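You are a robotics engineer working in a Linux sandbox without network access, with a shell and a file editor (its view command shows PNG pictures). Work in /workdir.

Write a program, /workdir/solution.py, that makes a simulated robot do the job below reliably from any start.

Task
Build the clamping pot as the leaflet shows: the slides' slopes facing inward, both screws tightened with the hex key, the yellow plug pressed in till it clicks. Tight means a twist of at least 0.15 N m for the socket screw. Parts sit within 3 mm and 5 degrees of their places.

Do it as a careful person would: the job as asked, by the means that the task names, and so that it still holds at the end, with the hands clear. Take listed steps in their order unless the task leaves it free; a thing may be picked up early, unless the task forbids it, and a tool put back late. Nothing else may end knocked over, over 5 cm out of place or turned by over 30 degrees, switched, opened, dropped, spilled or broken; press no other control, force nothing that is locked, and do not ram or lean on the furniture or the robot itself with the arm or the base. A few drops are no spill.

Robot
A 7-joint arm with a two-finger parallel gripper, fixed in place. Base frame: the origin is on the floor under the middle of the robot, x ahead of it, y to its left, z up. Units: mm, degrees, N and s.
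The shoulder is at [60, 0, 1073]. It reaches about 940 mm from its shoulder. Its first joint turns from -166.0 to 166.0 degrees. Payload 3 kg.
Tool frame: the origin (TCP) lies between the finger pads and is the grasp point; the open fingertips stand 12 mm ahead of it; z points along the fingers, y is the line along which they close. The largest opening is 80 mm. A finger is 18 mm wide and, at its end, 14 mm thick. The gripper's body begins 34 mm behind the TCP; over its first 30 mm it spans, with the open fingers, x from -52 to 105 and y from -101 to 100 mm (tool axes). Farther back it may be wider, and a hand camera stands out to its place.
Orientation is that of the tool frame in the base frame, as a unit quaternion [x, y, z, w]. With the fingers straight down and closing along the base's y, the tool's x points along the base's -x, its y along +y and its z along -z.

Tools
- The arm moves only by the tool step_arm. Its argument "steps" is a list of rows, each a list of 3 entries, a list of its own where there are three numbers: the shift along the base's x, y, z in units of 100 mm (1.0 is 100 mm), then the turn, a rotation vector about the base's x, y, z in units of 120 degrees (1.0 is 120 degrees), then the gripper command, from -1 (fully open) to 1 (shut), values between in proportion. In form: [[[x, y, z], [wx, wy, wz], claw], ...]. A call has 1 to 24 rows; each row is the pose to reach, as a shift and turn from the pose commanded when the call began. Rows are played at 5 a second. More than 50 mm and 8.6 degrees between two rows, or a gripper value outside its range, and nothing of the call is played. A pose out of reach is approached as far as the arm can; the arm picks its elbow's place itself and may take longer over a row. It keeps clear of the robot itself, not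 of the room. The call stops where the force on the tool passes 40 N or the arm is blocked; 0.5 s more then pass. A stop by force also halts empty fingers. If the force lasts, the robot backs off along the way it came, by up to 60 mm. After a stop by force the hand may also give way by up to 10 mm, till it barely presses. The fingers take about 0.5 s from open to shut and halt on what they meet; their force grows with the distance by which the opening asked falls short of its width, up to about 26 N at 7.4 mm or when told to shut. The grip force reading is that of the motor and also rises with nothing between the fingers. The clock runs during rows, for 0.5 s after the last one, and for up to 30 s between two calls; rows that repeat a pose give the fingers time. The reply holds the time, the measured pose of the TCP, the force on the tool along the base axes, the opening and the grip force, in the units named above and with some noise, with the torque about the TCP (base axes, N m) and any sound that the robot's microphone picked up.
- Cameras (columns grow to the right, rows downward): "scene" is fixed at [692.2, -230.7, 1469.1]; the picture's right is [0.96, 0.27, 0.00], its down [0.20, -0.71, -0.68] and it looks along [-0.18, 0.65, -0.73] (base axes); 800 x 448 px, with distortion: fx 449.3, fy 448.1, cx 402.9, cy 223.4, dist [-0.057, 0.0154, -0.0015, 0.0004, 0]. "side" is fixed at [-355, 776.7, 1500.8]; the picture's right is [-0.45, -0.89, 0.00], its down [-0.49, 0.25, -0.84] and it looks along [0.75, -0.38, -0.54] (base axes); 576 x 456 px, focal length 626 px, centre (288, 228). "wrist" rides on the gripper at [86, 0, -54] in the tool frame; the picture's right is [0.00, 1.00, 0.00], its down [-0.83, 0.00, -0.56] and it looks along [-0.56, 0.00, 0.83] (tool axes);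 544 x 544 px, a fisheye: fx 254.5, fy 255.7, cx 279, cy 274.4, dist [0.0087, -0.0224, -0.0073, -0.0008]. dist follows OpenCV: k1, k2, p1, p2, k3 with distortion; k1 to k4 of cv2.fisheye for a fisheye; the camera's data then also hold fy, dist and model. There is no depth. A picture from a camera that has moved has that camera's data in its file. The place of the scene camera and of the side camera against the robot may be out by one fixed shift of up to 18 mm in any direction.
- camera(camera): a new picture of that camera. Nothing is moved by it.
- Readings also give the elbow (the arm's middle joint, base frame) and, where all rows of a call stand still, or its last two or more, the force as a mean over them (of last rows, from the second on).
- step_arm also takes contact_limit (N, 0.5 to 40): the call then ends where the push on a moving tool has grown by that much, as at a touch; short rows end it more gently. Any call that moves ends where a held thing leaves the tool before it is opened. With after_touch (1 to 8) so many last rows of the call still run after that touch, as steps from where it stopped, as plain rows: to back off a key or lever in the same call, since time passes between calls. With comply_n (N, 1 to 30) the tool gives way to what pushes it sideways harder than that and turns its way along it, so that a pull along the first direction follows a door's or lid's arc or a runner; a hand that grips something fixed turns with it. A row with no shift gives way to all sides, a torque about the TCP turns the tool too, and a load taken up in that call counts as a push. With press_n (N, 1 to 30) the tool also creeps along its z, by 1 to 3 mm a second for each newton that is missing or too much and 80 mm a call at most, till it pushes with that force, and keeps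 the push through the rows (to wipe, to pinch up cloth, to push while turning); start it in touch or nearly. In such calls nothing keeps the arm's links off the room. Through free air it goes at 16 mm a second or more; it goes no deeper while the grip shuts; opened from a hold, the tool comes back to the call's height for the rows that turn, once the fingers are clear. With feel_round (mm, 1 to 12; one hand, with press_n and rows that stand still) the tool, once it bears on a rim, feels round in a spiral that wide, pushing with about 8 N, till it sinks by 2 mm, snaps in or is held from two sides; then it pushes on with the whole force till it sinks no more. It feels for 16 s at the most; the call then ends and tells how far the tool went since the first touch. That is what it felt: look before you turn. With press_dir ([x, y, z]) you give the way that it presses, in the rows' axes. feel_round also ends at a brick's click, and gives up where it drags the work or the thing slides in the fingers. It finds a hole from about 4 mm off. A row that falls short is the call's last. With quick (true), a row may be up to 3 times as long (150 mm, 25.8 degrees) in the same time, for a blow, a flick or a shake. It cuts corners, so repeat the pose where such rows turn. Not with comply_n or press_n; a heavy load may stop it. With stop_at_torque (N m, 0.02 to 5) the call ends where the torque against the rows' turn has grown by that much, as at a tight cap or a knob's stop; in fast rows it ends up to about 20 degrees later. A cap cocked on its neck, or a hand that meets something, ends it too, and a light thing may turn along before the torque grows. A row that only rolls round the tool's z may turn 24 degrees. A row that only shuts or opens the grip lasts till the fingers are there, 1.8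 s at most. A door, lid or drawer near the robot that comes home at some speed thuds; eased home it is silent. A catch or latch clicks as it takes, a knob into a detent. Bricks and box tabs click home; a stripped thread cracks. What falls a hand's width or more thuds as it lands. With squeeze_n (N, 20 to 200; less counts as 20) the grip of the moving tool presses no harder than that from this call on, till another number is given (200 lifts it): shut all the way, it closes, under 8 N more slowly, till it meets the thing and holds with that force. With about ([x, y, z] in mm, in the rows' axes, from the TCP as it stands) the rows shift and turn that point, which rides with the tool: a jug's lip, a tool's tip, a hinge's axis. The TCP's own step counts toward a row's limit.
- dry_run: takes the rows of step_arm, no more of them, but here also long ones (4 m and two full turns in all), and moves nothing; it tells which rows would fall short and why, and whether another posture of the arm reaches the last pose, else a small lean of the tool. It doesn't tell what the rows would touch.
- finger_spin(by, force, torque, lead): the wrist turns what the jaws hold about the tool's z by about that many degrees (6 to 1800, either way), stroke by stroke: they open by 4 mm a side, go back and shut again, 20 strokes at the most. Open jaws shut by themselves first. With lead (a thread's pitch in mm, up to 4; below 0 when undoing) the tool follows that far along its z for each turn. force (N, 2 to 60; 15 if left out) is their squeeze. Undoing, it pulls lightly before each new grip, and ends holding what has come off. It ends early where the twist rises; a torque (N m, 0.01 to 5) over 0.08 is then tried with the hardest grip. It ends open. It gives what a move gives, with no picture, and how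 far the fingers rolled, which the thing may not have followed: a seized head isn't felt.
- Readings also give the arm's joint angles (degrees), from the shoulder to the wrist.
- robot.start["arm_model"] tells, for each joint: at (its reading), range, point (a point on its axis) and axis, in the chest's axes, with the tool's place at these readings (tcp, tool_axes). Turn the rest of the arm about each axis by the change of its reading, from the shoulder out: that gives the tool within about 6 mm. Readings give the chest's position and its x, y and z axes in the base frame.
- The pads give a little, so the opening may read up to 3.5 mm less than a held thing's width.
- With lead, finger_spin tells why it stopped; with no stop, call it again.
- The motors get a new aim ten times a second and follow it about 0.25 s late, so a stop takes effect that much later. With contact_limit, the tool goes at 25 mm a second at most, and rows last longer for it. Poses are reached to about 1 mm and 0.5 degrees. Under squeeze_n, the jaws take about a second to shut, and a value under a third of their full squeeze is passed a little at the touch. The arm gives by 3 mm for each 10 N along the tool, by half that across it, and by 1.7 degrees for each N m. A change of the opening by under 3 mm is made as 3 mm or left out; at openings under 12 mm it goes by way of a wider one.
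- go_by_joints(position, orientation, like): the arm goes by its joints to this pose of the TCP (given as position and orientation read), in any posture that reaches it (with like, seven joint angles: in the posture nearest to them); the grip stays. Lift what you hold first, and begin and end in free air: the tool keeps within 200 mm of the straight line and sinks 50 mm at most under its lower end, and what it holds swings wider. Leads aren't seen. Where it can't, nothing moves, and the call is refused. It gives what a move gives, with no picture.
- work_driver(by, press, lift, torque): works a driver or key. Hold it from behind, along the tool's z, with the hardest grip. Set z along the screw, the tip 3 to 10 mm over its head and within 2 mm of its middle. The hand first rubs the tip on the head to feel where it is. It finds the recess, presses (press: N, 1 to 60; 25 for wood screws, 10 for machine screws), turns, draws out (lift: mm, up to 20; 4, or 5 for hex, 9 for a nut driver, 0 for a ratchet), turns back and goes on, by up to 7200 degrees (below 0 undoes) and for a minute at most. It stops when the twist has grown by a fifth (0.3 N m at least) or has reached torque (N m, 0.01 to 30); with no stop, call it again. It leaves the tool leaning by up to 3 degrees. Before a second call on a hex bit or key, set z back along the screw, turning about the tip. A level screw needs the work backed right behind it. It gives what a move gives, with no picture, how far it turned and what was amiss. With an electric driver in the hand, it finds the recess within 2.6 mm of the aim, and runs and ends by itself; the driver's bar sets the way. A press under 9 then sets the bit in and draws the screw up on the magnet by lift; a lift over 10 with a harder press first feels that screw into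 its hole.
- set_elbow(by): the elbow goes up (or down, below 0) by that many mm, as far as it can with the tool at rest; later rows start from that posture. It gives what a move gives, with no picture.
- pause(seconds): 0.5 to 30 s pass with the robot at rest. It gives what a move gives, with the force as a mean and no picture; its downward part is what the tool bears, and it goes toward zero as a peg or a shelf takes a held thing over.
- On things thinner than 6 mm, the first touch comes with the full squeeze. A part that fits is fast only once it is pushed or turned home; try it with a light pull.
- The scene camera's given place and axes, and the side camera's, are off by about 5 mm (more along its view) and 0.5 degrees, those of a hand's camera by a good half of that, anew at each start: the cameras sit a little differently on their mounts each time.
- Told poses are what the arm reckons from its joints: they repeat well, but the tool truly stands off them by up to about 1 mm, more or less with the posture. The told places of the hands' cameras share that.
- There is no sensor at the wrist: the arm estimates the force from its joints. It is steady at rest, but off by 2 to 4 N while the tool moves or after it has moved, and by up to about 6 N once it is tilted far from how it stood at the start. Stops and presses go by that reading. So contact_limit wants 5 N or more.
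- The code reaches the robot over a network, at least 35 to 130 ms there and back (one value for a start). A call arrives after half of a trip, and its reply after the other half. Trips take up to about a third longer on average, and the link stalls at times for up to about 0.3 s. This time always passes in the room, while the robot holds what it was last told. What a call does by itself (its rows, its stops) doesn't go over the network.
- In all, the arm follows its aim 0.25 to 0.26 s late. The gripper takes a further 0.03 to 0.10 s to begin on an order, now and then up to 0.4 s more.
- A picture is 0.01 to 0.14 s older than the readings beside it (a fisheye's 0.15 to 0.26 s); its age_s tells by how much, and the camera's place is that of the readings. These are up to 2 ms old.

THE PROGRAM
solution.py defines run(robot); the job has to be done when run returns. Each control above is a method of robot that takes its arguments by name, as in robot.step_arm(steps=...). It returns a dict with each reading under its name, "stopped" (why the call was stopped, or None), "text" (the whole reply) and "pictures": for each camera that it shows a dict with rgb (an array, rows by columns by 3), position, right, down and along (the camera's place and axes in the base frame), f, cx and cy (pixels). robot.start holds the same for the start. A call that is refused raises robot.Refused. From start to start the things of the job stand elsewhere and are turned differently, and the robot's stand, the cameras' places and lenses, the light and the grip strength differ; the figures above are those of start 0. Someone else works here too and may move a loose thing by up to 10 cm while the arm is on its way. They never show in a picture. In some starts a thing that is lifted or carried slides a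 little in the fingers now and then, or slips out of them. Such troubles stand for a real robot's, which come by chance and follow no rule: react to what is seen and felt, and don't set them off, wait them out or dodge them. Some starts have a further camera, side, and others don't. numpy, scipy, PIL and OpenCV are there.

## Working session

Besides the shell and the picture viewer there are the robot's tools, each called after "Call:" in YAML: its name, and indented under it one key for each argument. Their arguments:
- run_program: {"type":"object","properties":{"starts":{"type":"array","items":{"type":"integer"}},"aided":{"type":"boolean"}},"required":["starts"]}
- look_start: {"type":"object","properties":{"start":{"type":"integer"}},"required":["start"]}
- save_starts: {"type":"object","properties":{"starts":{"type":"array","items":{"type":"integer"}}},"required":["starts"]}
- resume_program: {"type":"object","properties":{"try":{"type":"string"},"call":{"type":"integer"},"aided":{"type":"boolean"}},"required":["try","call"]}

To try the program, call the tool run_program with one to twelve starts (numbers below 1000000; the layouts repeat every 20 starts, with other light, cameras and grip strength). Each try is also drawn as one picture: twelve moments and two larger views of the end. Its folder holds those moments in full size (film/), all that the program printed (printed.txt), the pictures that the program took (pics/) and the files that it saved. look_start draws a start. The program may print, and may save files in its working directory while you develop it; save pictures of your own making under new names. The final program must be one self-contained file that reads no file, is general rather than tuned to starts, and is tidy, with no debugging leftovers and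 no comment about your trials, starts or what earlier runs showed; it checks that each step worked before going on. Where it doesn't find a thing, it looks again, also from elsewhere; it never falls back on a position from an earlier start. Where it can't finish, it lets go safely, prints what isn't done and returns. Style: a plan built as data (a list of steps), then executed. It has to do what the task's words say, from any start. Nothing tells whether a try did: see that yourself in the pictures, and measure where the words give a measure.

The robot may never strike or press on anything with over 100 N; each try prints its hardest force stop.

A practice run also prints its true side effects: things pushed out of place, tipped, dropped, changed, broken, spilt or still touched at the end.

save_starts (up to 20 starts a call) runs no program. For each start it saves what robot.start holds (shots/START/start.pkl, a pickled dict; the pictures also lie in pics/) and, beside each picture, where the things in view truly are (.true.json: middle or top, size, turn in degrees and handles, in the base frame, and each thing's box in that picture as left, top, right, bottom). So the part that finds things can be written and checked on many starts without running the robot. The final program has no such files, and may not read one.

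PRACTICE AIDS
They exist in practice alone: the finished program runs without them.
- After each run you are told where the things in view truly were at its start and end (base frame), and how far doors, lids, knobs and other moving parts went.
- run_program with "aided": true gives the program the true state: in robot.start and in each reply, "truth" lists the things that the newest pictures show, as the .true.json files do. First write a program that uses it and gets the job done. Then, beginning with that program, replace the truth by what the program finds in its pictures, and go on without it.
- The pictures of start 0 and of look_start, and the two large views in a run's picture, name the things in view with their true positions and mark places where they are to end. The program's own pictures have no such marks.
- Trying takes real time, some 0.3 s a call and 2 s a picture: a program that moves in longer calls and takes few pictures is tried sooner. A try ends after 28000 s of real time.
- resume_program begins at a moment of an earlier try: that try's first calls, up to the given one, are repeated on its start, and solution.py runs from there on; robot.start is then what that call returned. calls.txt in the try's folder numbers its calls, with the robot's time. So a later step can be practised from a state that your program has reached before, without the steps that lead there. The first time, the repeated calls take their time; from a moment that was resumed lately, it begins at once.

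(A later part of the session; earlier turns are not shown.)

Call:
run_program:
  starts: [88,89,90,91,92,93,94,95,98,107,110,118]
  aided: true

```text
start 88: the program ran to its end; ended at 2734 s after 1132 calls; force stops 0; side effects: none; picture: runs/024_start88/film.png
truly, at the start (base frame, mm): pot housing middle [543.0, 525.0, 762.0], turned 74.0 degrees; bronze slide middle [334.0, 627.0, 760.0], turned -41.0 degrees; die spring middle [378.0, 589.0, 760.0], turned 49.0 degrees; bronze slide middle [367.0, 664.0, 760.0], turned -41.0 degrees; die spring middle [411.0, 626.0, 760.0], turned 49.0 degrees; bronze slide middle [400.0, 694.0, 760.0], turned 126.0 degrees; die spring middle [443.0, 664.0, 760.0], turned 49.0 degrees; bronze slide middle [325.0, 699.0, 748.0], turned -92.0 degrees; die spring middle [476.0, 702.0, 760.0], turned 49.0 degrees; centre bush middle [632.0, 391.0, 779.0], turned -45.0 degrees; pot cover middle [727.0, 423.0, 780.0], turned -45.0 degrees; dowel pin middle [563.0, 332.0, 761.0], turned -45.0 degrees; dowel pin middle [644.0, 212.0, 755.0], turned -166.0 degrees; socket screw middle [565.0, 275.0, 745.0], turned -173.0 degrees; socket screw middle [622.0, 335.0, 763.0], turned -45.0 degrees; chip plug middle [635.0, 260.0, 766.0], turned -45.0 degrees
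truly, at the end (base frame, mm): pot housing middle [543.0, 525.0, 762.0], turned 74.0 degrees; bronze slide middle [535.0, 500.0, 785.0], turned -105.0 degrees; die spring middle [497.0, 539.0, 785.0], turned 74.0 degrees; bronze slide middle [568.0, 518.0, 785.0], turned -15.0 degrees; die spring middle [588.0, 512.0, 785.0], turned -105.0 degrees; bronze slide middle [550.0, 551.0, 785.0], turned 75.0 degrees; die spring middle [530.0, 480.0, 785.0], turned -15.0 degrees; bronze slide middle [517.0, 532.0, 785.0], turned 165.0 degrees; die spring middle [555.0, 571.0, 785.0], turned -15.0 degrees; centre bush middle [543.0, 525.0, 787.0], turned -38.0 degrees; pot cover middle [543.0, 525.0, 800.0], turned 74.0 degrees; dowel pin middle [520.0, 565.0, 787.0], turned -9.0 degrees; dowel pin middle [565.0, 485.0, 787.0], turned 130.0 degrees; socket screw middle [502.0, 503.0, 794.0], turned 119.0 degrees; socket screw middle [583.0, 548.0, 794.0], turned -83.0 degrees; chip plug middle [543.0, 525.0, 819.0], turned -16.0 degrees
Mishap: no spring could be taken.
Mishap: the fingers did not close on the pin.
Mishap: the camera lost sight of the pin.
Mishap: the camera lost sight of the pin.
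Mishap: the camera lost sight of the pin.
Mishap: no pin could be taken.
Mishap: the key has swung in the fingers.
Mishap: the key has swung in the fingers.

start 89: the program ran to its end; ended at 1817 s after 722 calls; force stops 0; side effects: none; picture: runs/024_start89/film.png
truly, at the start (base frame, mm): pot housing middle [426.0, 405.0, 762.0], turned -52.0 degrees; bronze slide middle [206.0, 554.0, 760.0], turned 139.0 degrees; die spring middle [271.0, 494.0, 760.0], turned 45.0 degrees; bronze slide middle [264.0, 571.0, 760.0], turned -44.0 degrees; die spring middle [306.0, 530.0, 760.0], turned 45.0 degrees; bronze slide middle [308.0, 624.0, 760.0], turned 128.0 degrees; die spring middle [341.0, 566.0, 760.0], turned 45.0 degrees; bronze slide middle [392.0, 566.0, 760.0], turned 97.0 degrees; die spring middle [376.0, 602.0, 760.0], turned 45.0 degrees; centre bush middle [525.0, 285.0, 779.0], turned -45.0 degrees; pot cover middle [621.0, 317.0, 780.0], turned -45.0 degrees; dowel pin middle [451.0, 267.0, 755.0], turned 15.0 degrees; dowel pin middle [641.0, 416.0, 755.0], turned 40.0 degrees; socket screw middle [488.0, 257.0, 763.0], turned -45.0 degrees; socket screw middle [595.0, 150.0, 745.0], turned 175.0 degrees; chip plug middle [529.0, 154.0, 766.0], turned -45.0 degrees
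truly, at the end (base frame, mm): pot housing middle [426.0, 405.0, 762.0], turned -52.0 degrees; bronze slide middle [447.0, 421.0, 785.0], turned 38.0 degrees; die spring middle [397.0, 442.0, 785.0], turned 37.0 degrees; bronze slide middle [406.0, 389.0, 785.0], turned -143.0 degrees; die spring middle [463.0, 435.0, 785.0], turned -52.0 degrees; bronze slide middle [442.0, 385.0, 785.0], turned -53.0 degrees; die spring middle [388.0, 376.0, 785.0], turned -53.0 degrees; bronze slide middle [410.0, 425.0, 785.0], turned 127.0 degrees; die spring middle [455.0, 367.0, 785.0], turned 38.0 degrees; centre bush middle [426.0, 405.0, 787.0], turned 60.0 degrees; pot cover middle [426.0, 405.0, 800.0], turned -53.0 degrees; dowel pin middle [472.0, 399.0, 787.0], turned -128.0 degrees; dowel pin middle [380.0, 411.0, 787.0], turned 161.0 degrees; socket screw middle [432.0, 451.0, 794.0], turned -69.0 degrees; socket screw middle [420.0, 360.0, 794.0], turned -172.0 degrees; chip plug middle [426.0, 406.0, 819.0], turned -40.0 degrees
Mishap: the slide slipped out.
Mishap: stopped in row 4: the held thing left the tool; the commanded pose is now the measured one.

start 90: the program ran to its end; ended at 1623 s after 673 calls; force stops 0; side effects: none; picture: runs/024_start90/film.png
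truly, at the start (base frame, mm): pot housing middle [581.0, 437.0, 762.0], turned -47.0 degrees; bronze slide middle [368.0, 559.0, 760.0], turned 80.0 degrees; die spring middle [416.0, 489.0, 760.0], turned 44.0 degrees; bronze slide middle [410.0, 547.0, 760.0], turned 134.0 degrees; die spring middle [451.0, 525.0, 760.0], turned 44.0 degrees; bronze slide middle [446.0, 647.0, 760.0], turned 171.0 degrees; die spring middle [486.0, 560.0, 760.0], turned 44.0 degrees; bronze slide middle [386.0, 619.0, 751.0], turned 174.0 degrees; die spring middle [522.0, 595.0, 760.0], turned 44.0 degrees; centre bush middle [665.0, 275.0, 779.0], turned -33.0 degrees; pot cover middle [752.0, 326.0, 780.0], turned -33.0 degrees; dowel pin middle [610.0, 203.0, 761.0], turned -33.0 degrees; dowel pin middle [643.0, 181.0, 761.0], turned -33.0 degrees; socket screw middle [552.0, 216.0, 745.0], turned -83.0 degrees; socket screw middle [835.0, 228.0, 745.0], turned -49.0 degrees; chip plug middle [695.0, 147.0, 766.0], turned -33.0 degrees
truly, at the end (base frame, mm): pot housing middle [581.0, 437.0, 762.0], turned -47.0 degrees; bronze slide middle [598.0, 418.0, 785.0], turned -47.0 degrees; die spring middle [548.0, 472.0, 785.0], turned 44.0 degrees; bronze slide middle [600.0, 454.0, 785.0], turned 43.0 degrees; die spring middle [613.0, 402.0, 785.0], turned 43.0 degrees; bronze slide middle [563.0, 456.0, 785.0], turned 134.0 degrees; die spring middle [546.0, 404.0, 785.0], turned -47.0 degrees; bronze slide middle [562.0, 419.0, 785.0], turned -137.0 degrees; die spring middle [616.0, 469.0, 785.0], turned -47.0 degrees; centre bush middle [581.0, 437.0, 787.0], turned -41.0 degrees; pot cover middle [581.0, 437.0, 800.0], turned -47.0 degrees; dowel pin middle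 [627.0, 435.0, 787.0], turned -78.0 degrees; dowel pin middle [535.0, 438.0, 787.0], turned -77.0 degrees; socket screw middle [583.0, 483.0, 794.0], turned 47.0 degrees; socket screw middle [579.0, 391.0, 794.0], turned 127.0 degrees; chip plug middle [581.0, 437.0, 818.0], turned -33.0 degrees
Mishap: the camera lost sight of the slide.
Mishap: the fingers did not close on the screw.

start 91: the program ran to its end; ended at 1415 s after 599 calls; force stops 0; side effects: none; picture: runs/024_start91/film.png
truly, at the start (base frame, mm): pot housing middle [430.0, 433.0, 762.0], turned -45.0 degrees; bronze slide middle [233.0, 530.0, 760.0], turned -45.0 degrees; die spring middle [274.0, 489.0, 760.0], turned 45.0 degrees; bronze slide middle [216.0, 588.0, 748.0], turned -131.0 degrees; die spring middle [310.0, 525.0, 760.0], turned 45.0 degrees; bronze slide middle [304.0, 601.0, 760.0], turned -45.0 degrees; die spring middle [345.0, 560.0, 760.0], turned 45.0 degrees; bronze slide middle [180.0, 516.0, 748.0], turned 102.0 degrees; die spring middle [380.0, 595.0, 760.0], turned 45.0 degrees; centre bush middle [520.0, 301.0, 779.0], turned -48.0 degrees; pot cover middle [617.0, 328.0, 780.0], turned -48.0 degrees; dowel pin middle [449.0, 245.0, 761.0], turned -48.0 degrees; dowel pin middle [426.0, 209.0, 755.0], turned -13.0 degrees; socket screw middle [482.0, 275.0, 763.0], turned -48.0 degrees; socket screw middle [508.0, 245.0, 763.0], turned -48.0 degrees; chip plug middle [517.0, 170.0, 766.0], turned -48.0 degrees
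truly, at the end (base frame, mm): pot housing middle [430.0, 433.0, 762.0], turned -45.0 degrees; bronze slide middle [448.0, 415.0, 785.0], turned -45.0 degrees; die spring middle [463.0, 399.0, 785.0], turned 45.0 degrees; bronze slide middle [411.0, 451.0, 785.0], turned 135.0 degrees; die spring middle [464.0, 467.0, 785.0], turned -45.0 degrees; bronze slide middle [412.0, 414.0, 785.0], turned -135.0 degrees; die spring middle [397.0, 399.0, 785.0], turned -45.0 degrees; bronze slide middle [449.0, 452.0, 785.0], turned 45.0 degrees; die spring middle [397.0, 467.0, 785.0], turned 45.0 degrees; centre bush middle [430.0, 433.0, 787.0], turned -33.0 degrees; pot cover middle [430.0, 433.0, 800.0], turned -45.0 degrees; dowel pin middle [476.0, 433.0, 787.0], turned -146.0 degrees; dowel pin middle [384.0, 433.0, 787.0], turned -53.0 degrees; socket screw middle [430.0, 479.0, 794.0], turned -168.0 degrees; socket screw middle [430.0, 387.0, 794.0], turned -68.0 degrees; chip plug middle [430.0, 433.0, 819.0], turned -16.0 degrees

start 92: the program ran to its end; ended at 1957 s after 849 calls; force stops 0; side effects: none; picture: runs/024_start92/film.png
truly, at the start (base frame, mm): pot housing middle [529.0, 391.0, 762.0], turned -40.0 degrees; bronze slide middle [325.0, 532.0, 760.0], turned 150.0 degrees; die spring middle [382.0, 460.0, 760.0], turned 47.0 degrees; bronze slide middle [384.0, 558.0, 760.0], turned 53.0 degrees; die spring middle [416.0, 497.0, 760.0], turned 47.0 degrees; bronze slide middle [423.0, 599.0, 760.0], turned 131.0 degrees; die spring middle [450.0, 533.0, 760.0], turned 47.0 degrees; bronze slide middle [500.0, 627.0, 746.0], turned 50.0 degrees; die spring middle [484.0, 570.0, 760.0], turned 47.0 degrees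; centre bush middle [631.0, 249.0, 779.0], turned -45.0 degrees; pot cover middle [727.0, 281.0, 780.0], turned -45.0 degrees; dowel pin middle [516.0, 199.0, 755.0], turned -73.0 degrees; dowel pin middle [656.0, 84.0, 755.0], turned -167.0 degrees; socket screw middle [588.0, 266.0, 745.0], turned 168.0 degrees; socket screw middle [622.0, 194.0, 763.0], turned -45.0 degrees; chip plug middle [635.0, 119.0, 766.0], turned -45.0 degrees
truly, at the end (base frame, mm): pot housing middle [529.0, 391.0, 762.0], turned -40.0 degrees; bronze slide middle [509.0, 408.0, 785.0], turned 140.0 degrees; die spring middle [492.0, 421.0, 785.0], turned 50.0 degrees; bronze slide middle [545.0, 411.0, 785.0], turned 50.0 degrees; die spring middle [565.0, 361.0, 785.0], turned 50.0 degrees; bronze slide middle [548.0, 375.0, 785.0], turned -40.0 degrees; die spring middle [498.0, 355.0, 785.0], turned -40.0 degrees; bronze slide middle [512.0, 371.0, 785.0], turned -130.0 degrees; die spring middle [559.0, 428.0, 785.0], turned -40.0 degrees; centre bush middle [528.0, 391.0, 787.0], turned 28.0 degrees; pot cover middle [528.0, 391.0, 800.0], turned -40.0 degrees; dowel pin middle [483.0, 387.0, 787.0], turned -47.0 degrees; dowel pin middle [574.0, 395.0, 787.0], turned -117.0 degrees; socket screw middle [533.0, 345.0, 794.0], turned -25.0 degrees; socket screw middle [524.0, 437.0, 794.0], turned -69.0 degrees; chip plug middle [528.0, 391.0, 818.0], turned -29.0 degrees
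Mishap: the slide slipped out.
Mishap: stopped in row 10: the held thing left the tool; the commanded pose is now the measured one.
Mishap: no screw could be taken.
Mishap: no screw could be taken.

start 93: the program ran to its end; ended at 2095 s after 862 calls; force stops 0; side effects: none; picture: runs/024_start93/film.png
truly, at the start (base frame, mm): pot housing middle [384.0, 447.0, 762.0], turned 51.0 degrees; bronze slide middle [205.0, 565.0, 760.0], turned 161.0 degrees; die spring middle [238.0, 528.0, 760.0], turned 46.0 degrees; bronze slide middle [247.0, 606.0, 760.0], turned 9.0 degrees; die spring middle [272.0, 564.0, 760.0], turned 46.0 degrees; bronze slide middle [265.0, 640.0, 760.0], turned -44.0 degrees; die spring middle [307.0, 600.0, 760.0], turned 46.0 degrees; bronze slide middle [331.0, 714.0, 748.0], turned -76.0 degrees; die spring middle [342.0, 636.0, 760.0], turned 46.0 degrees; centre bush middle [490.0, 320.0, 779.0], turned -45.0 degrees; pot cover middle [586.0, 352.0, 780.0], turned -45.0 degrees; dowel pin middle [423.0, 317.0, 755.0], turned -55.0 degrees; dowel pin middle [450.0, 233.0, 761.0], turned -45.0 degrees; socket screw middle [453.0, 293.0, 763.0], turned -45.0 degrees; socket screw middle [636.0, 270.0, 745.0], turned -71.0 degrees; chip plug middle [494.0, 189.0, 766.0], turned -45.0 degrees
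truly, at the end (base frame, mm): pot housing middle [384.0, 447.0, 762.0], turned 51.0 degrees; bronze slide middle [400.0, 468.0, 785.0], turned 51.0 degrees; die spring middle [347.0, 478.0, 785.0], turned 49.0 degrees; bronze slide middle [367.0, 427.0, 785.0], turned -129.0 degrees; die spring middle [420.0, 418.0, 785.0], turned 51.0 degrees; bronze slide middle [404.0, 431.0, 785.0], turned -39.0 degrees; die spring middle [354.0, 410.0, 785.0], turned -40.0 degrees; bronze slide middle [363.0, 464.0, 785.0], turned 141.0 degrees; die spring middle [414.0, 485.0, 785.0], turned -39.0 degrees; centre bush middle [384.0, 448.0, 787.0], turned 42.0 degrees; pot cover middle [384.0, 448.0, 800.0], turned 51.0 degrees; dowel pin middle [379.0, 493.0, 787.0], turned -93.0 degrees; dowel pin middle [388.0, 402.0, 787.0], turned 20.0 degrees; socket screw middle [429.0, 452.0, 794.0], turned 162.0 degrees; socket screw middle [338.0, 443.0, 794.0], turned -56.0 degrees; chip plug middle [384.0, 448.0, 818.0], turned -35.0 degrees
Mishap: stopped in row 3: the held thing left the tool; the commanded pose is now the measured one.
Mishap: the screw slipped out.
Mishap: stopped in row 9: the held thing left the tool; the commanded pose is now the measured one.
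Mishap: the key has swung in the fingers.
Mishap: the key has swung in the fingers.

start 94: the program ran to its end; ended at 1790 s after 740 calls; force stops 0; side effects: none; picture: runs/024_start94/film.png
truly, at the start (base frame, mm): pot housing middle [575.0, 348.0, 762.0], turned 69.0 degrees; bronze slide middle [371.0, 460.0, 760.0], turned -47.0 degrees; die spring middle [410.0, 417.0, 760.0], turned 43.0 degrees; bronze slide middle [407.0, 494.0, 760.0], turned -47.0 degrees; die spring middle [447.0, 451.0, 760.0], turned 43.0 degrees; bronze slide middle [412.0, 565.0, 748.0], turned -134.0 degrees; die spring middle [483.0, 485.0, 760.0], turned 43.0 degrees; bronze slide middle [374.0, 541.0, 748.0], turned -136.0 degrees; die spring middle [520.0, 519.0, 760.0], turned 43.0 degrees; centre bush middle [663.0, 167.0, 779.0], turned -39.0 degrees; pot cover middle [755.0, 208.0, 780.0], turned -39.0 degrees; dowel pin middle [601.0, 101.0, 761.0], turned -39.0 degrees; dowel pin middle [632.0, 76.0, 761.0], turned -39.0 degrees; socket screw middle [629.0, 136.0, 763.0], turned -39.0 degrees; socket screw middle [660.0, 110.0, 763.0], turned -39.0 degrees; chip plug middle [680.0, 37.0, 766.0], turned -39.0 degrees
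truly, at the end (base frame, mm): pot housing middle [575.0, 348.0, 762.0], turned 69.0 degrees; bronze slide middle [551.0, 357.0, 785.0], turned 159.0 degrees; die spring middle [620.0, 332.0, 785.0], turned -111.0 degrees; bronze slide middle [566.0, 323.0, 785.0], turned -111.0 degrees; die spring middle [558.0, 304.0, 785.0], turned -21.0 degrees; bronze slide middle [584.0, 373.0, 785.0], turned 69.0 degrees; die spring middle [592.0, 393.0, 785.0], turned -21.0 degrees; bronze slide middle [600.0, 339.0, 785.0], turned -21.0 degrees; die spring middle [530.0, 365.0, 785.0], turned -111.0 degrees; centre bush middle [575.0, 348.0, 787.0], turned 42.0 degrees; pot cover middle [575.0, 348.0, 800.0], turned 69.0 degrees; dowel pin middle [556.0, 390.0, 787.0], turned -9.0 degrees; dowel pin middle [594.0, 306.0, 787.0], turned 59.0 degrees; socket screw middle [617.0, 367.0, 794.0], turned -116.0 degrees; socket screw middle [533.0, 329.0, 794.0], turned -90.0 degrees; chip plug middle [575.0, 348.0, 818.0], turned -32.0 degrees
Mishap: no bush could be taken.
Mishap: no slide could be taken.

start 95: the program ran to its end; ended at 1246 s after 654 calls; force stops 0; side effects: spring on the floor; picture: runs/024_start95/film.png
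truly, at the start (base frame, mm): pot housing middle [462.0, 526.0, 762.0], turned -57.0 degrees; bronze slide middle [293.0, 636.0, 760.0], turned -55.0 degrees; die spring middle [328.0, 614.0, 760.0], turned 54.0 degrees; bronze slide middle [293.0, 699.0, 760.0], turned 173.0 degrees; die spring middle [358.0, 655.0, 760.0], turned 54.0 degrees; bronze slide middle [340.0, 729.0, 760.0], turned -36.0 degrees; die spring middle [387.0, 695.0, 760.0], turned 54.0 degrees; bronze slide middle [369.0, 770.0, 760.0], turned -36.0 degrees; die spring middle [416.0, 736.0, 760.0], turned 54.0 degrees; centre bush middle [561.0, 391.0, 779.0], turned -45.0 degrees; pot cover middle [656.0, 423.0, 780.0], turned -45.0 degrees; dowel pin middle [451.0, 345.0, 755.0], turned 105.0 degrees; dowel pin middle [471.0, 300.0, 755.0], turned -172.0 degrees; socket screw middle [523.0, 363.0, 763.0], turned -45.0 degrees; socket screw middle [667.0, 291.0, 745.0], turned -3.0 degrees; chip plug middle [564.0, 260.0, 766.0], turned -45.0 degrees
truly, at the end (base frame, mm): pot housing middle [462.0, 526.0, 762.0], turned -57.0 degrees; bronze slide middle [485.0, 541.0, 785.0], turned 33.0 degrees; die spring middle [436.0, 566.0, 786.0], turned -146.0 degrees; bronze slide middle [448.0, 548.0, 785.0], turned 124.0 degrees; die spring middle [171.0, 1348.0, 8.0], turned -129.0 degrees; bronze slide middle [476.0, 505.0, 785.0], turned -56.0 degrees; die spring middle [502.0, 553.0, 785.0], turned -57.0 degrees; bronze slide middle [441.0, 512.0, 785.0], turned -147.0 degrees; die spring middle [488.0, 487.0, 785.0], turned -146.0 degrees; centre bush middle [463.0, 527.0, 787.0], turned -34.0 degrees; pot cover middle [656.0, 423.0, 780.0], turned -45.0 degrees; dowel pin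 middle [451.0, 345.0, 755.0], turned 105.0 degrees; dowel pin middle [471.0, 300.0, 755.0], turned -172.0 degrees; socket screw middle [523.0, 363.0, 763.0], turned -45.0 degrees; socket screw middle [667.0, 291.0, 745.0], turned -3.0 degrees; chip plug middle [564.0, 260.0, 766.0], turned -45.0 degrees
Mishap: the spring is not in its seat.
Mishap: the spring slipped out.
Mishap: no spring could be taken.
Mishap: no spring could be taken.
Mishap: no spring could be taken.
Mishap: no spring could be taken.
Mishap: no spring could be taken.
Mishap: no spring could be taken.
Stopped: something is missing or out of reach. Not done: find the parts; put the springs behind the slides; put the pins into the green holes; put the cover on the pins; put the screws into their holes; tighten both screws with the hex key; put the plug into the cover; press the plug in till it clicks; leave the key as it stood.

start 98: the program ran to its end; ended at 2058 s after 859 calls; force stops 0; side effects: none; picture: runs/024_start98/film.png
truly, at the start (base frame, mm): pot housing middle [559.0, 486.0, 762.0], turned 148.0 degrees; bronze slide middle [336.0, 555.0, 760.0], turned 135.0 degrees; die spring middle [384.0, 552.0, 760.0], turned 56.0 degrees; bronze slide middle [361.0, 613.0, 760.0], turned -89.0 degrees; die spring middle [412.0, 594.0, 760.0], turned 56.0 degrees; bronze slide middle [392.0, 668.0, 760.0], turned -34.0 degrees; die spring middle [440.0, 635.0, 760.0], turned 56.0 degrees; bronze slide middle [444.0, 705.0, 760.0], turned -101.0 degrees; die spring middle [468.0, 677.0, 760.0], turned 56.0 degrees; centre bush middle [632.0, 320.0, 779.0], turned -45.0 degrees; pot cover middle [727.0, 352.0, 780.0], turned -45.0 degrees; dowel pin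 middle [552.0, 298.0, 755.0], turned 131.0 degrees; dowel pin middle [586.0, 341.0, 755.0], turned -110.0 degrees; socket screw middle [651.0, 399.0, 745.0], turned -26.0 degrees; socket screw middle [803.0, 284.0, 745.0], turned -53.0 degrees; chip plug middle [571.0, 181.0, 749.0], turned -145.0 degrees
truly, at the end (base frame, mm): pot housing middle [560.0, 486.0, 762.0], turned 148.0 degrees; bronze slide middle [573.0, 508.0, 785.0], turned 58.0 degrees; die spring middle [599.0, 460.0, 785.0], turned 58.0 degrees; bronze slide middle [537.0, 500.0, 785.0], turned 147.0 degrees; die spring middle [519.0, 511.0, 785.0], turned 57.0 degrees; bronze slide middle [581.0, 472.0, 785.0], turned -32.0 degrees; die spring middle [585.0, 526.0, 785.0], turned -32.0 degrees; bronze slide middle [546.0, 463.0, 785.0], turned -123.0 degrees; die spring middle [534.0, 445.0, 785.0], turned -32.0 degrees; centre bush middle [560.0, 486.0, 787.0], turned -32.0 degrees; pot cover middle [560.0, 486.0, 800.0], turned -32.0 degrees; dowel pin middle [604.0, 496.0, 787.0], turned 4.0 degrees; dowel pin middle [515.0, 476.0, 787.0], turned -44.0 degrees; socket screw middle [570.0, 441.0, 794.0], turned 137.0 degrees; socket screw middle [549.0, 531.0, 794.0], turned 42.0 degrees; chip plug middle [560.0, 486.0, 819.0], turned -114.0 degrees
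Mishap: the camera lost sight of the screw.
Mishap: no screw could be taken.
Mishap: no screw could be taken.
Mishap: the key slipped out.

start 107: the program ran to its end; ended at 2221 s after 956 calls; force stops 0; side effects: none; picture: runs/024_start107/film.png
truly, at the start (base frame, mm): pot housing middle [481.0, 526.0, 762.0], turned 70.0 degrees; bronze slide middle [222.0, 622.0, 748.0], turned 143.0 degrees; die spring middle [306.0, 597.0, 760.0], turned 44.0 degrees; bronze slide middle [318.0, 674.0, 760.0], turned -134.0 degrees; die spring middle [342.0, 632.0, 760.0], turned 44.0 degrees; bronze slide middle [276.0, 654.0, 760.0], turned -42.0 degrees; die spring middle [377.0, 667.0, 760.0], turned 44.0 degrees; bronze slide middle [281.0, 744.0, 748.0], turned -113.0 degrees; die spring middle [413.0, 702.0, 760.0], turned 44.0 degrees; centre bush middle [561.0, 391.0, 779.0], turned -45.0 degrees; pot cover middle [656.0, 423.0, 780.0], turned -45.0 degrees; dowel pin middle [457.0, 313.0, 755.0], turned -173.0 degrees; dowel pin middle [529.0, 240.0, 755.0], turned 83.0 degrees; socket screw middle [523.0, 363.0, 763.0], turned -45.0 degrees; socket screw middle [644.0, 274.0, 745.0], turned 63.0 degrees; chip plug middle [564.0, 260.0, 766.0], turned -45.0 degrees
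truly, at the end (base frame, mm): pot housing middle [481.0, 526.0, 762.0], turned 70.0 degrees; bronze slide middle [490.0, 550.0, 785.0], turned 71.0 degrees; die spring middle [436.0, 542.0, 785.0], turned 71.0 degrees; bronze slide middle [472.0, 501.0, 785.0], turned -110.0 degrees; die spring middle [525.0, 509.0, 785.0], turned 70.0 degrees; bronze slide middle [456.0, 535.0, 785.0], turned 161.0 degrees; die spring middle [497.0, 571.0, 785.0], turned -19.0 degrees; bronze slide middle [505.0, 517.0, 785.0], turned -20.0 degrees; die spring middle [464.0, 481.0, 785.0], turned 160.0 degrees; centre bush middle [481.0, 526.0, 787.0], turned -41.0 degrees; pot cover middle [481.0, 526.0, 800.0], turned 70.0 degrees; dowel pin middle [501.0, 484.0, 787.0], turned -103.0 degrees; dowel pin middle [461.0, 568.0, 787.0], turned 107.0 degrees; socket screw middle [523.0, 545.0, 794.0], turned -119.0 degrees; socket screw middle [439.0, 507.0, 794.0], turned 83.0 degrees; chip plug middle [481.0, 526.0, 818.0], turned -1.0 degrees
Mishap: stopped in row 4: the held thing left the tool; the commanded pose is now the measured one.
Mishap: stopped in row 12: the held thing left the tool; the commanded pose is now the measured one.
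Mishap: the fingers did not close on the slide.
Mishap: stopped in row 7: the held thing left the tool; the commanded pose is now the measured one.
Mishap: no slide could be taken.
Mishap: the fingers did not close on the slide.
Mishap: the fingers did not close on the slide.
Mishap: the fingers did not close on the slide.
Mishap: the fingers did not close on the slide.

start 110: the program ran to its end; ended at 1267 s after 885 calls; force stops 0; side effects: none; picture: runs/024_start110/film.png
truly, at the start (base frame, mm): pot housing middle [581.0, 437.0, 762.0], turned -47.0 degrees; bronze slide middle [368.0, 559.0, 760.0], turned 80.0 degrees; die spring middle [416.0, 489.0, 760.0], turned 44.0 degrees; bronze slide middle [410.0, 547.0, 760.0], turned 134.0 degrees; die spring middle [451.0, 525.0, 760.0], turned 44.0 degrees; bronze slide middle [446.0, 647.0, 760.0], turned 171.0 degrees; die spring middle [486.0, 560.0, 760.0], turned 44.0 degrees; bronze slide middle [386.0, 619.0, 751.0], turned 174.0 degrees; die spring middle [522.0, 595.0, 760.0], turned 44.0 degrees; centre bush middle [665.0, 275.0, 779.0], turned -33.0 degrees; pot cover middle [752.0, 326.0, 780.0], turned -33.0 degrees; dowel pin middle [610.0, 203.0, 761.0], turned -33.0 degrees; dowel pin middle [643.0, 181.0, 761.0], turned -33.0 degrees; socket screw middle [552.0, 216.0, 745.0], turned -83.0 degrees; socket screw middle [835.0, 228.0, 745.0], turned -49.0 degrees; chip plug middle [695.0, 147.0, 766.0], turned -33.0 degrees
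truly, at the end (base frame, mm): pot housing middle [581.0, 437.0, 762.0], turned -47.0 degrees; bronze slide middle [598.0, 418.0, 785.0], turned -47.0 degrees; die spring middle [546.0, 405.0, 785.0], turned -47.0 degrees; bronze slide middle [563.0, 456.0, 785.0], turned 133.0 degrees; die spring middle [616.0, 469.0, 785.0], turned -47.0 degrees; bronze slide middle [600.0, 454.0, 785.0], turned 43.0 degrees; die spring middle [613.0, 402.0, 785.0], turned 42.0 degrees; bronze slide middle [561.0, 419.0, 785.0], turned -137.0 degrees; die spring middle [549.0, 472.0, 785.0], turned 42.0 degrees; centre bush middle [581.0, 437.0, 787.0], turned 43.0 degrees; pot cover middle [581.0, 437.0, 800.0], turned -47.0 degrees; dowel pin middle [627.0, 435.0, 788.0], turned -15.0 degrees; dowel pin middle [535.0, 439.0, 788.0], turned -16.0 degrees; socket screw middle [583.0, 482.0, 800.0], turned 148.0 degrees; socket screw middle [579.0, 391.0, 800.0], turned -125.0 degrees; chip plug middle [695.0, 147.0, 766.0], turned -33.0 degrees
Mishap: no key could be taken.
Mishap: no key could be taken.
Mishap: no key could be taken.
Mishap: no key could be taken.
Mishap: no key could be taken.
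Mishap: no key could be taken.
Mishap: no key could be taken.
Stopped: something is missing or out of reach. Not done: find the parts; tighten both screws with the hex key; put the plug into the cover; press the plug in till it clicks; leave the key as it stood.

start 118: the program ran to its end; ended at 1763 s after 692 calls; force stops 0; side effects: none; picture: runs/024_start118/film.png
truly, at the start (base frame, mm): pot housing middle [559.0, 486.0, 762.0], turned 148.0 degrees; bronze slide middle [336.0, 555.0, 760.0], turned 135.0 degrees; die spring middle [384.0, 552.0, 760.0], turned 56.0 degrees; bronze slide middle [361.0, 613.0, 760.0], turned -89.0 degrees; die spring middle [412.0, 594.0, 760.0], turned 56.0 degrees; bronze slide middle [392.0, 668.0, 760.0], turned -34.0 degrees; die spring middle [440.0, 635.0, 760.0], turned 56.0 degrees; bronze slide middle [444.0, 705.0, 760.0], turned -101.0 degrees; die spring middle [468.0, 677.0, 760.0], turned 56.0 degrees; centre bush middle [632.0, 320.0, 779.0], turned -45.0 degrees; pot cover middle [727.0, 352.0, 780.0], turned -45.0 degrees; dowel pin middle [552.0, 298.0, 755.0], turned 131.0 degrees; dowel pin middle [586.0, 341.0, 755.0], turned -110.0 degrees; socket screw middle [651.0, 399.0, 745.0], turned -26.0 degrees; socket screw middle [803.0, 284.0, 745.0], turned -53.0 degrees; chip plug middle [571.0, 181.0, 749.0], turned -145.0 degrees
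truly, at the end (base frame, mm): pot housing middle [559.0, 486.0, 762.0], turned 148.0 degrees; bronze slide middle [573.0, 508.0, 785.0], turned 58.0 degrees; die spring middle [519.0, 511.0, 785.0], turned 58.0 degrees; bronze slide middle [581.0, 472.0, 785.0], turned -33.0 degrees; die spring middle [534.0, 445.0, 785.0], turned -32.0 degrees; bronze slide middle [537.0, 500.0, 785.0], turned 147.0 degrees; die spring middle [600.0, 461.0, 785.0], turned 57.0 degrees; bronze slide middle [546.0, 463.0, 785.0], turned -122.0 degrees; die spring middle [584.0, 526.0, 785.0], turned -32.0 degrees; centre bush middle [559.0, 486.0, 787.0], turned 11.0 degrees; pot cover middle [560.0, 486.0, 800.0], turned -32.0 degrees; dowel pin middle [515.0, 476.0, 787.0], turned 77.0 degrees; dowel pin middle [604.0, 496.0, 787.0], turned 131.0 degrees; socket screw middle [570.0, 441.0, 794.0], turned 162.0 degrees; chip plug middle [560.0, 486.0, 818.0], turned -120.0 degrees; orange hex key middle [673.0, 227.0, 799.0], turned -135.0 degrees
Mishap: no bush could be taken.
Mishap: the key has swung in the fingers.
```

```bash
cd /workdir; ls; wc -l src/*
```

```text
__pycache__
build.sh
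cache
cam.py
crops.py
dbg.py
dbg2.py
dbg3.py
det.py
dev.py
devrun.py
dims.py
ed.py
evalclose.py
evaldet.py
evalexam.py
evalplan.py
evalstock.py
evaltumble.py
exp.py
fit0.py
keyv.py
kits.pkl
lib.py
m2.py
m6.pkl
mont.py
pics
pinmap.py
pins.py
runs
shots
show.py
solution.py
src
start0
state14.pkl
t1.py
truth.py
truths.json
vw.py
   229 src/10_geometry.py
   225 src/20_shapes.py
   246 src/30_vision.py
   131 src/40_arm.py
   342 src/50_find.py
    61 src/60_reach.py
   207 src/65_grasp.py
   208 src/70_bench.py
   342 src/80_job.py
    70 src/90_plan.py
  2061 total
```

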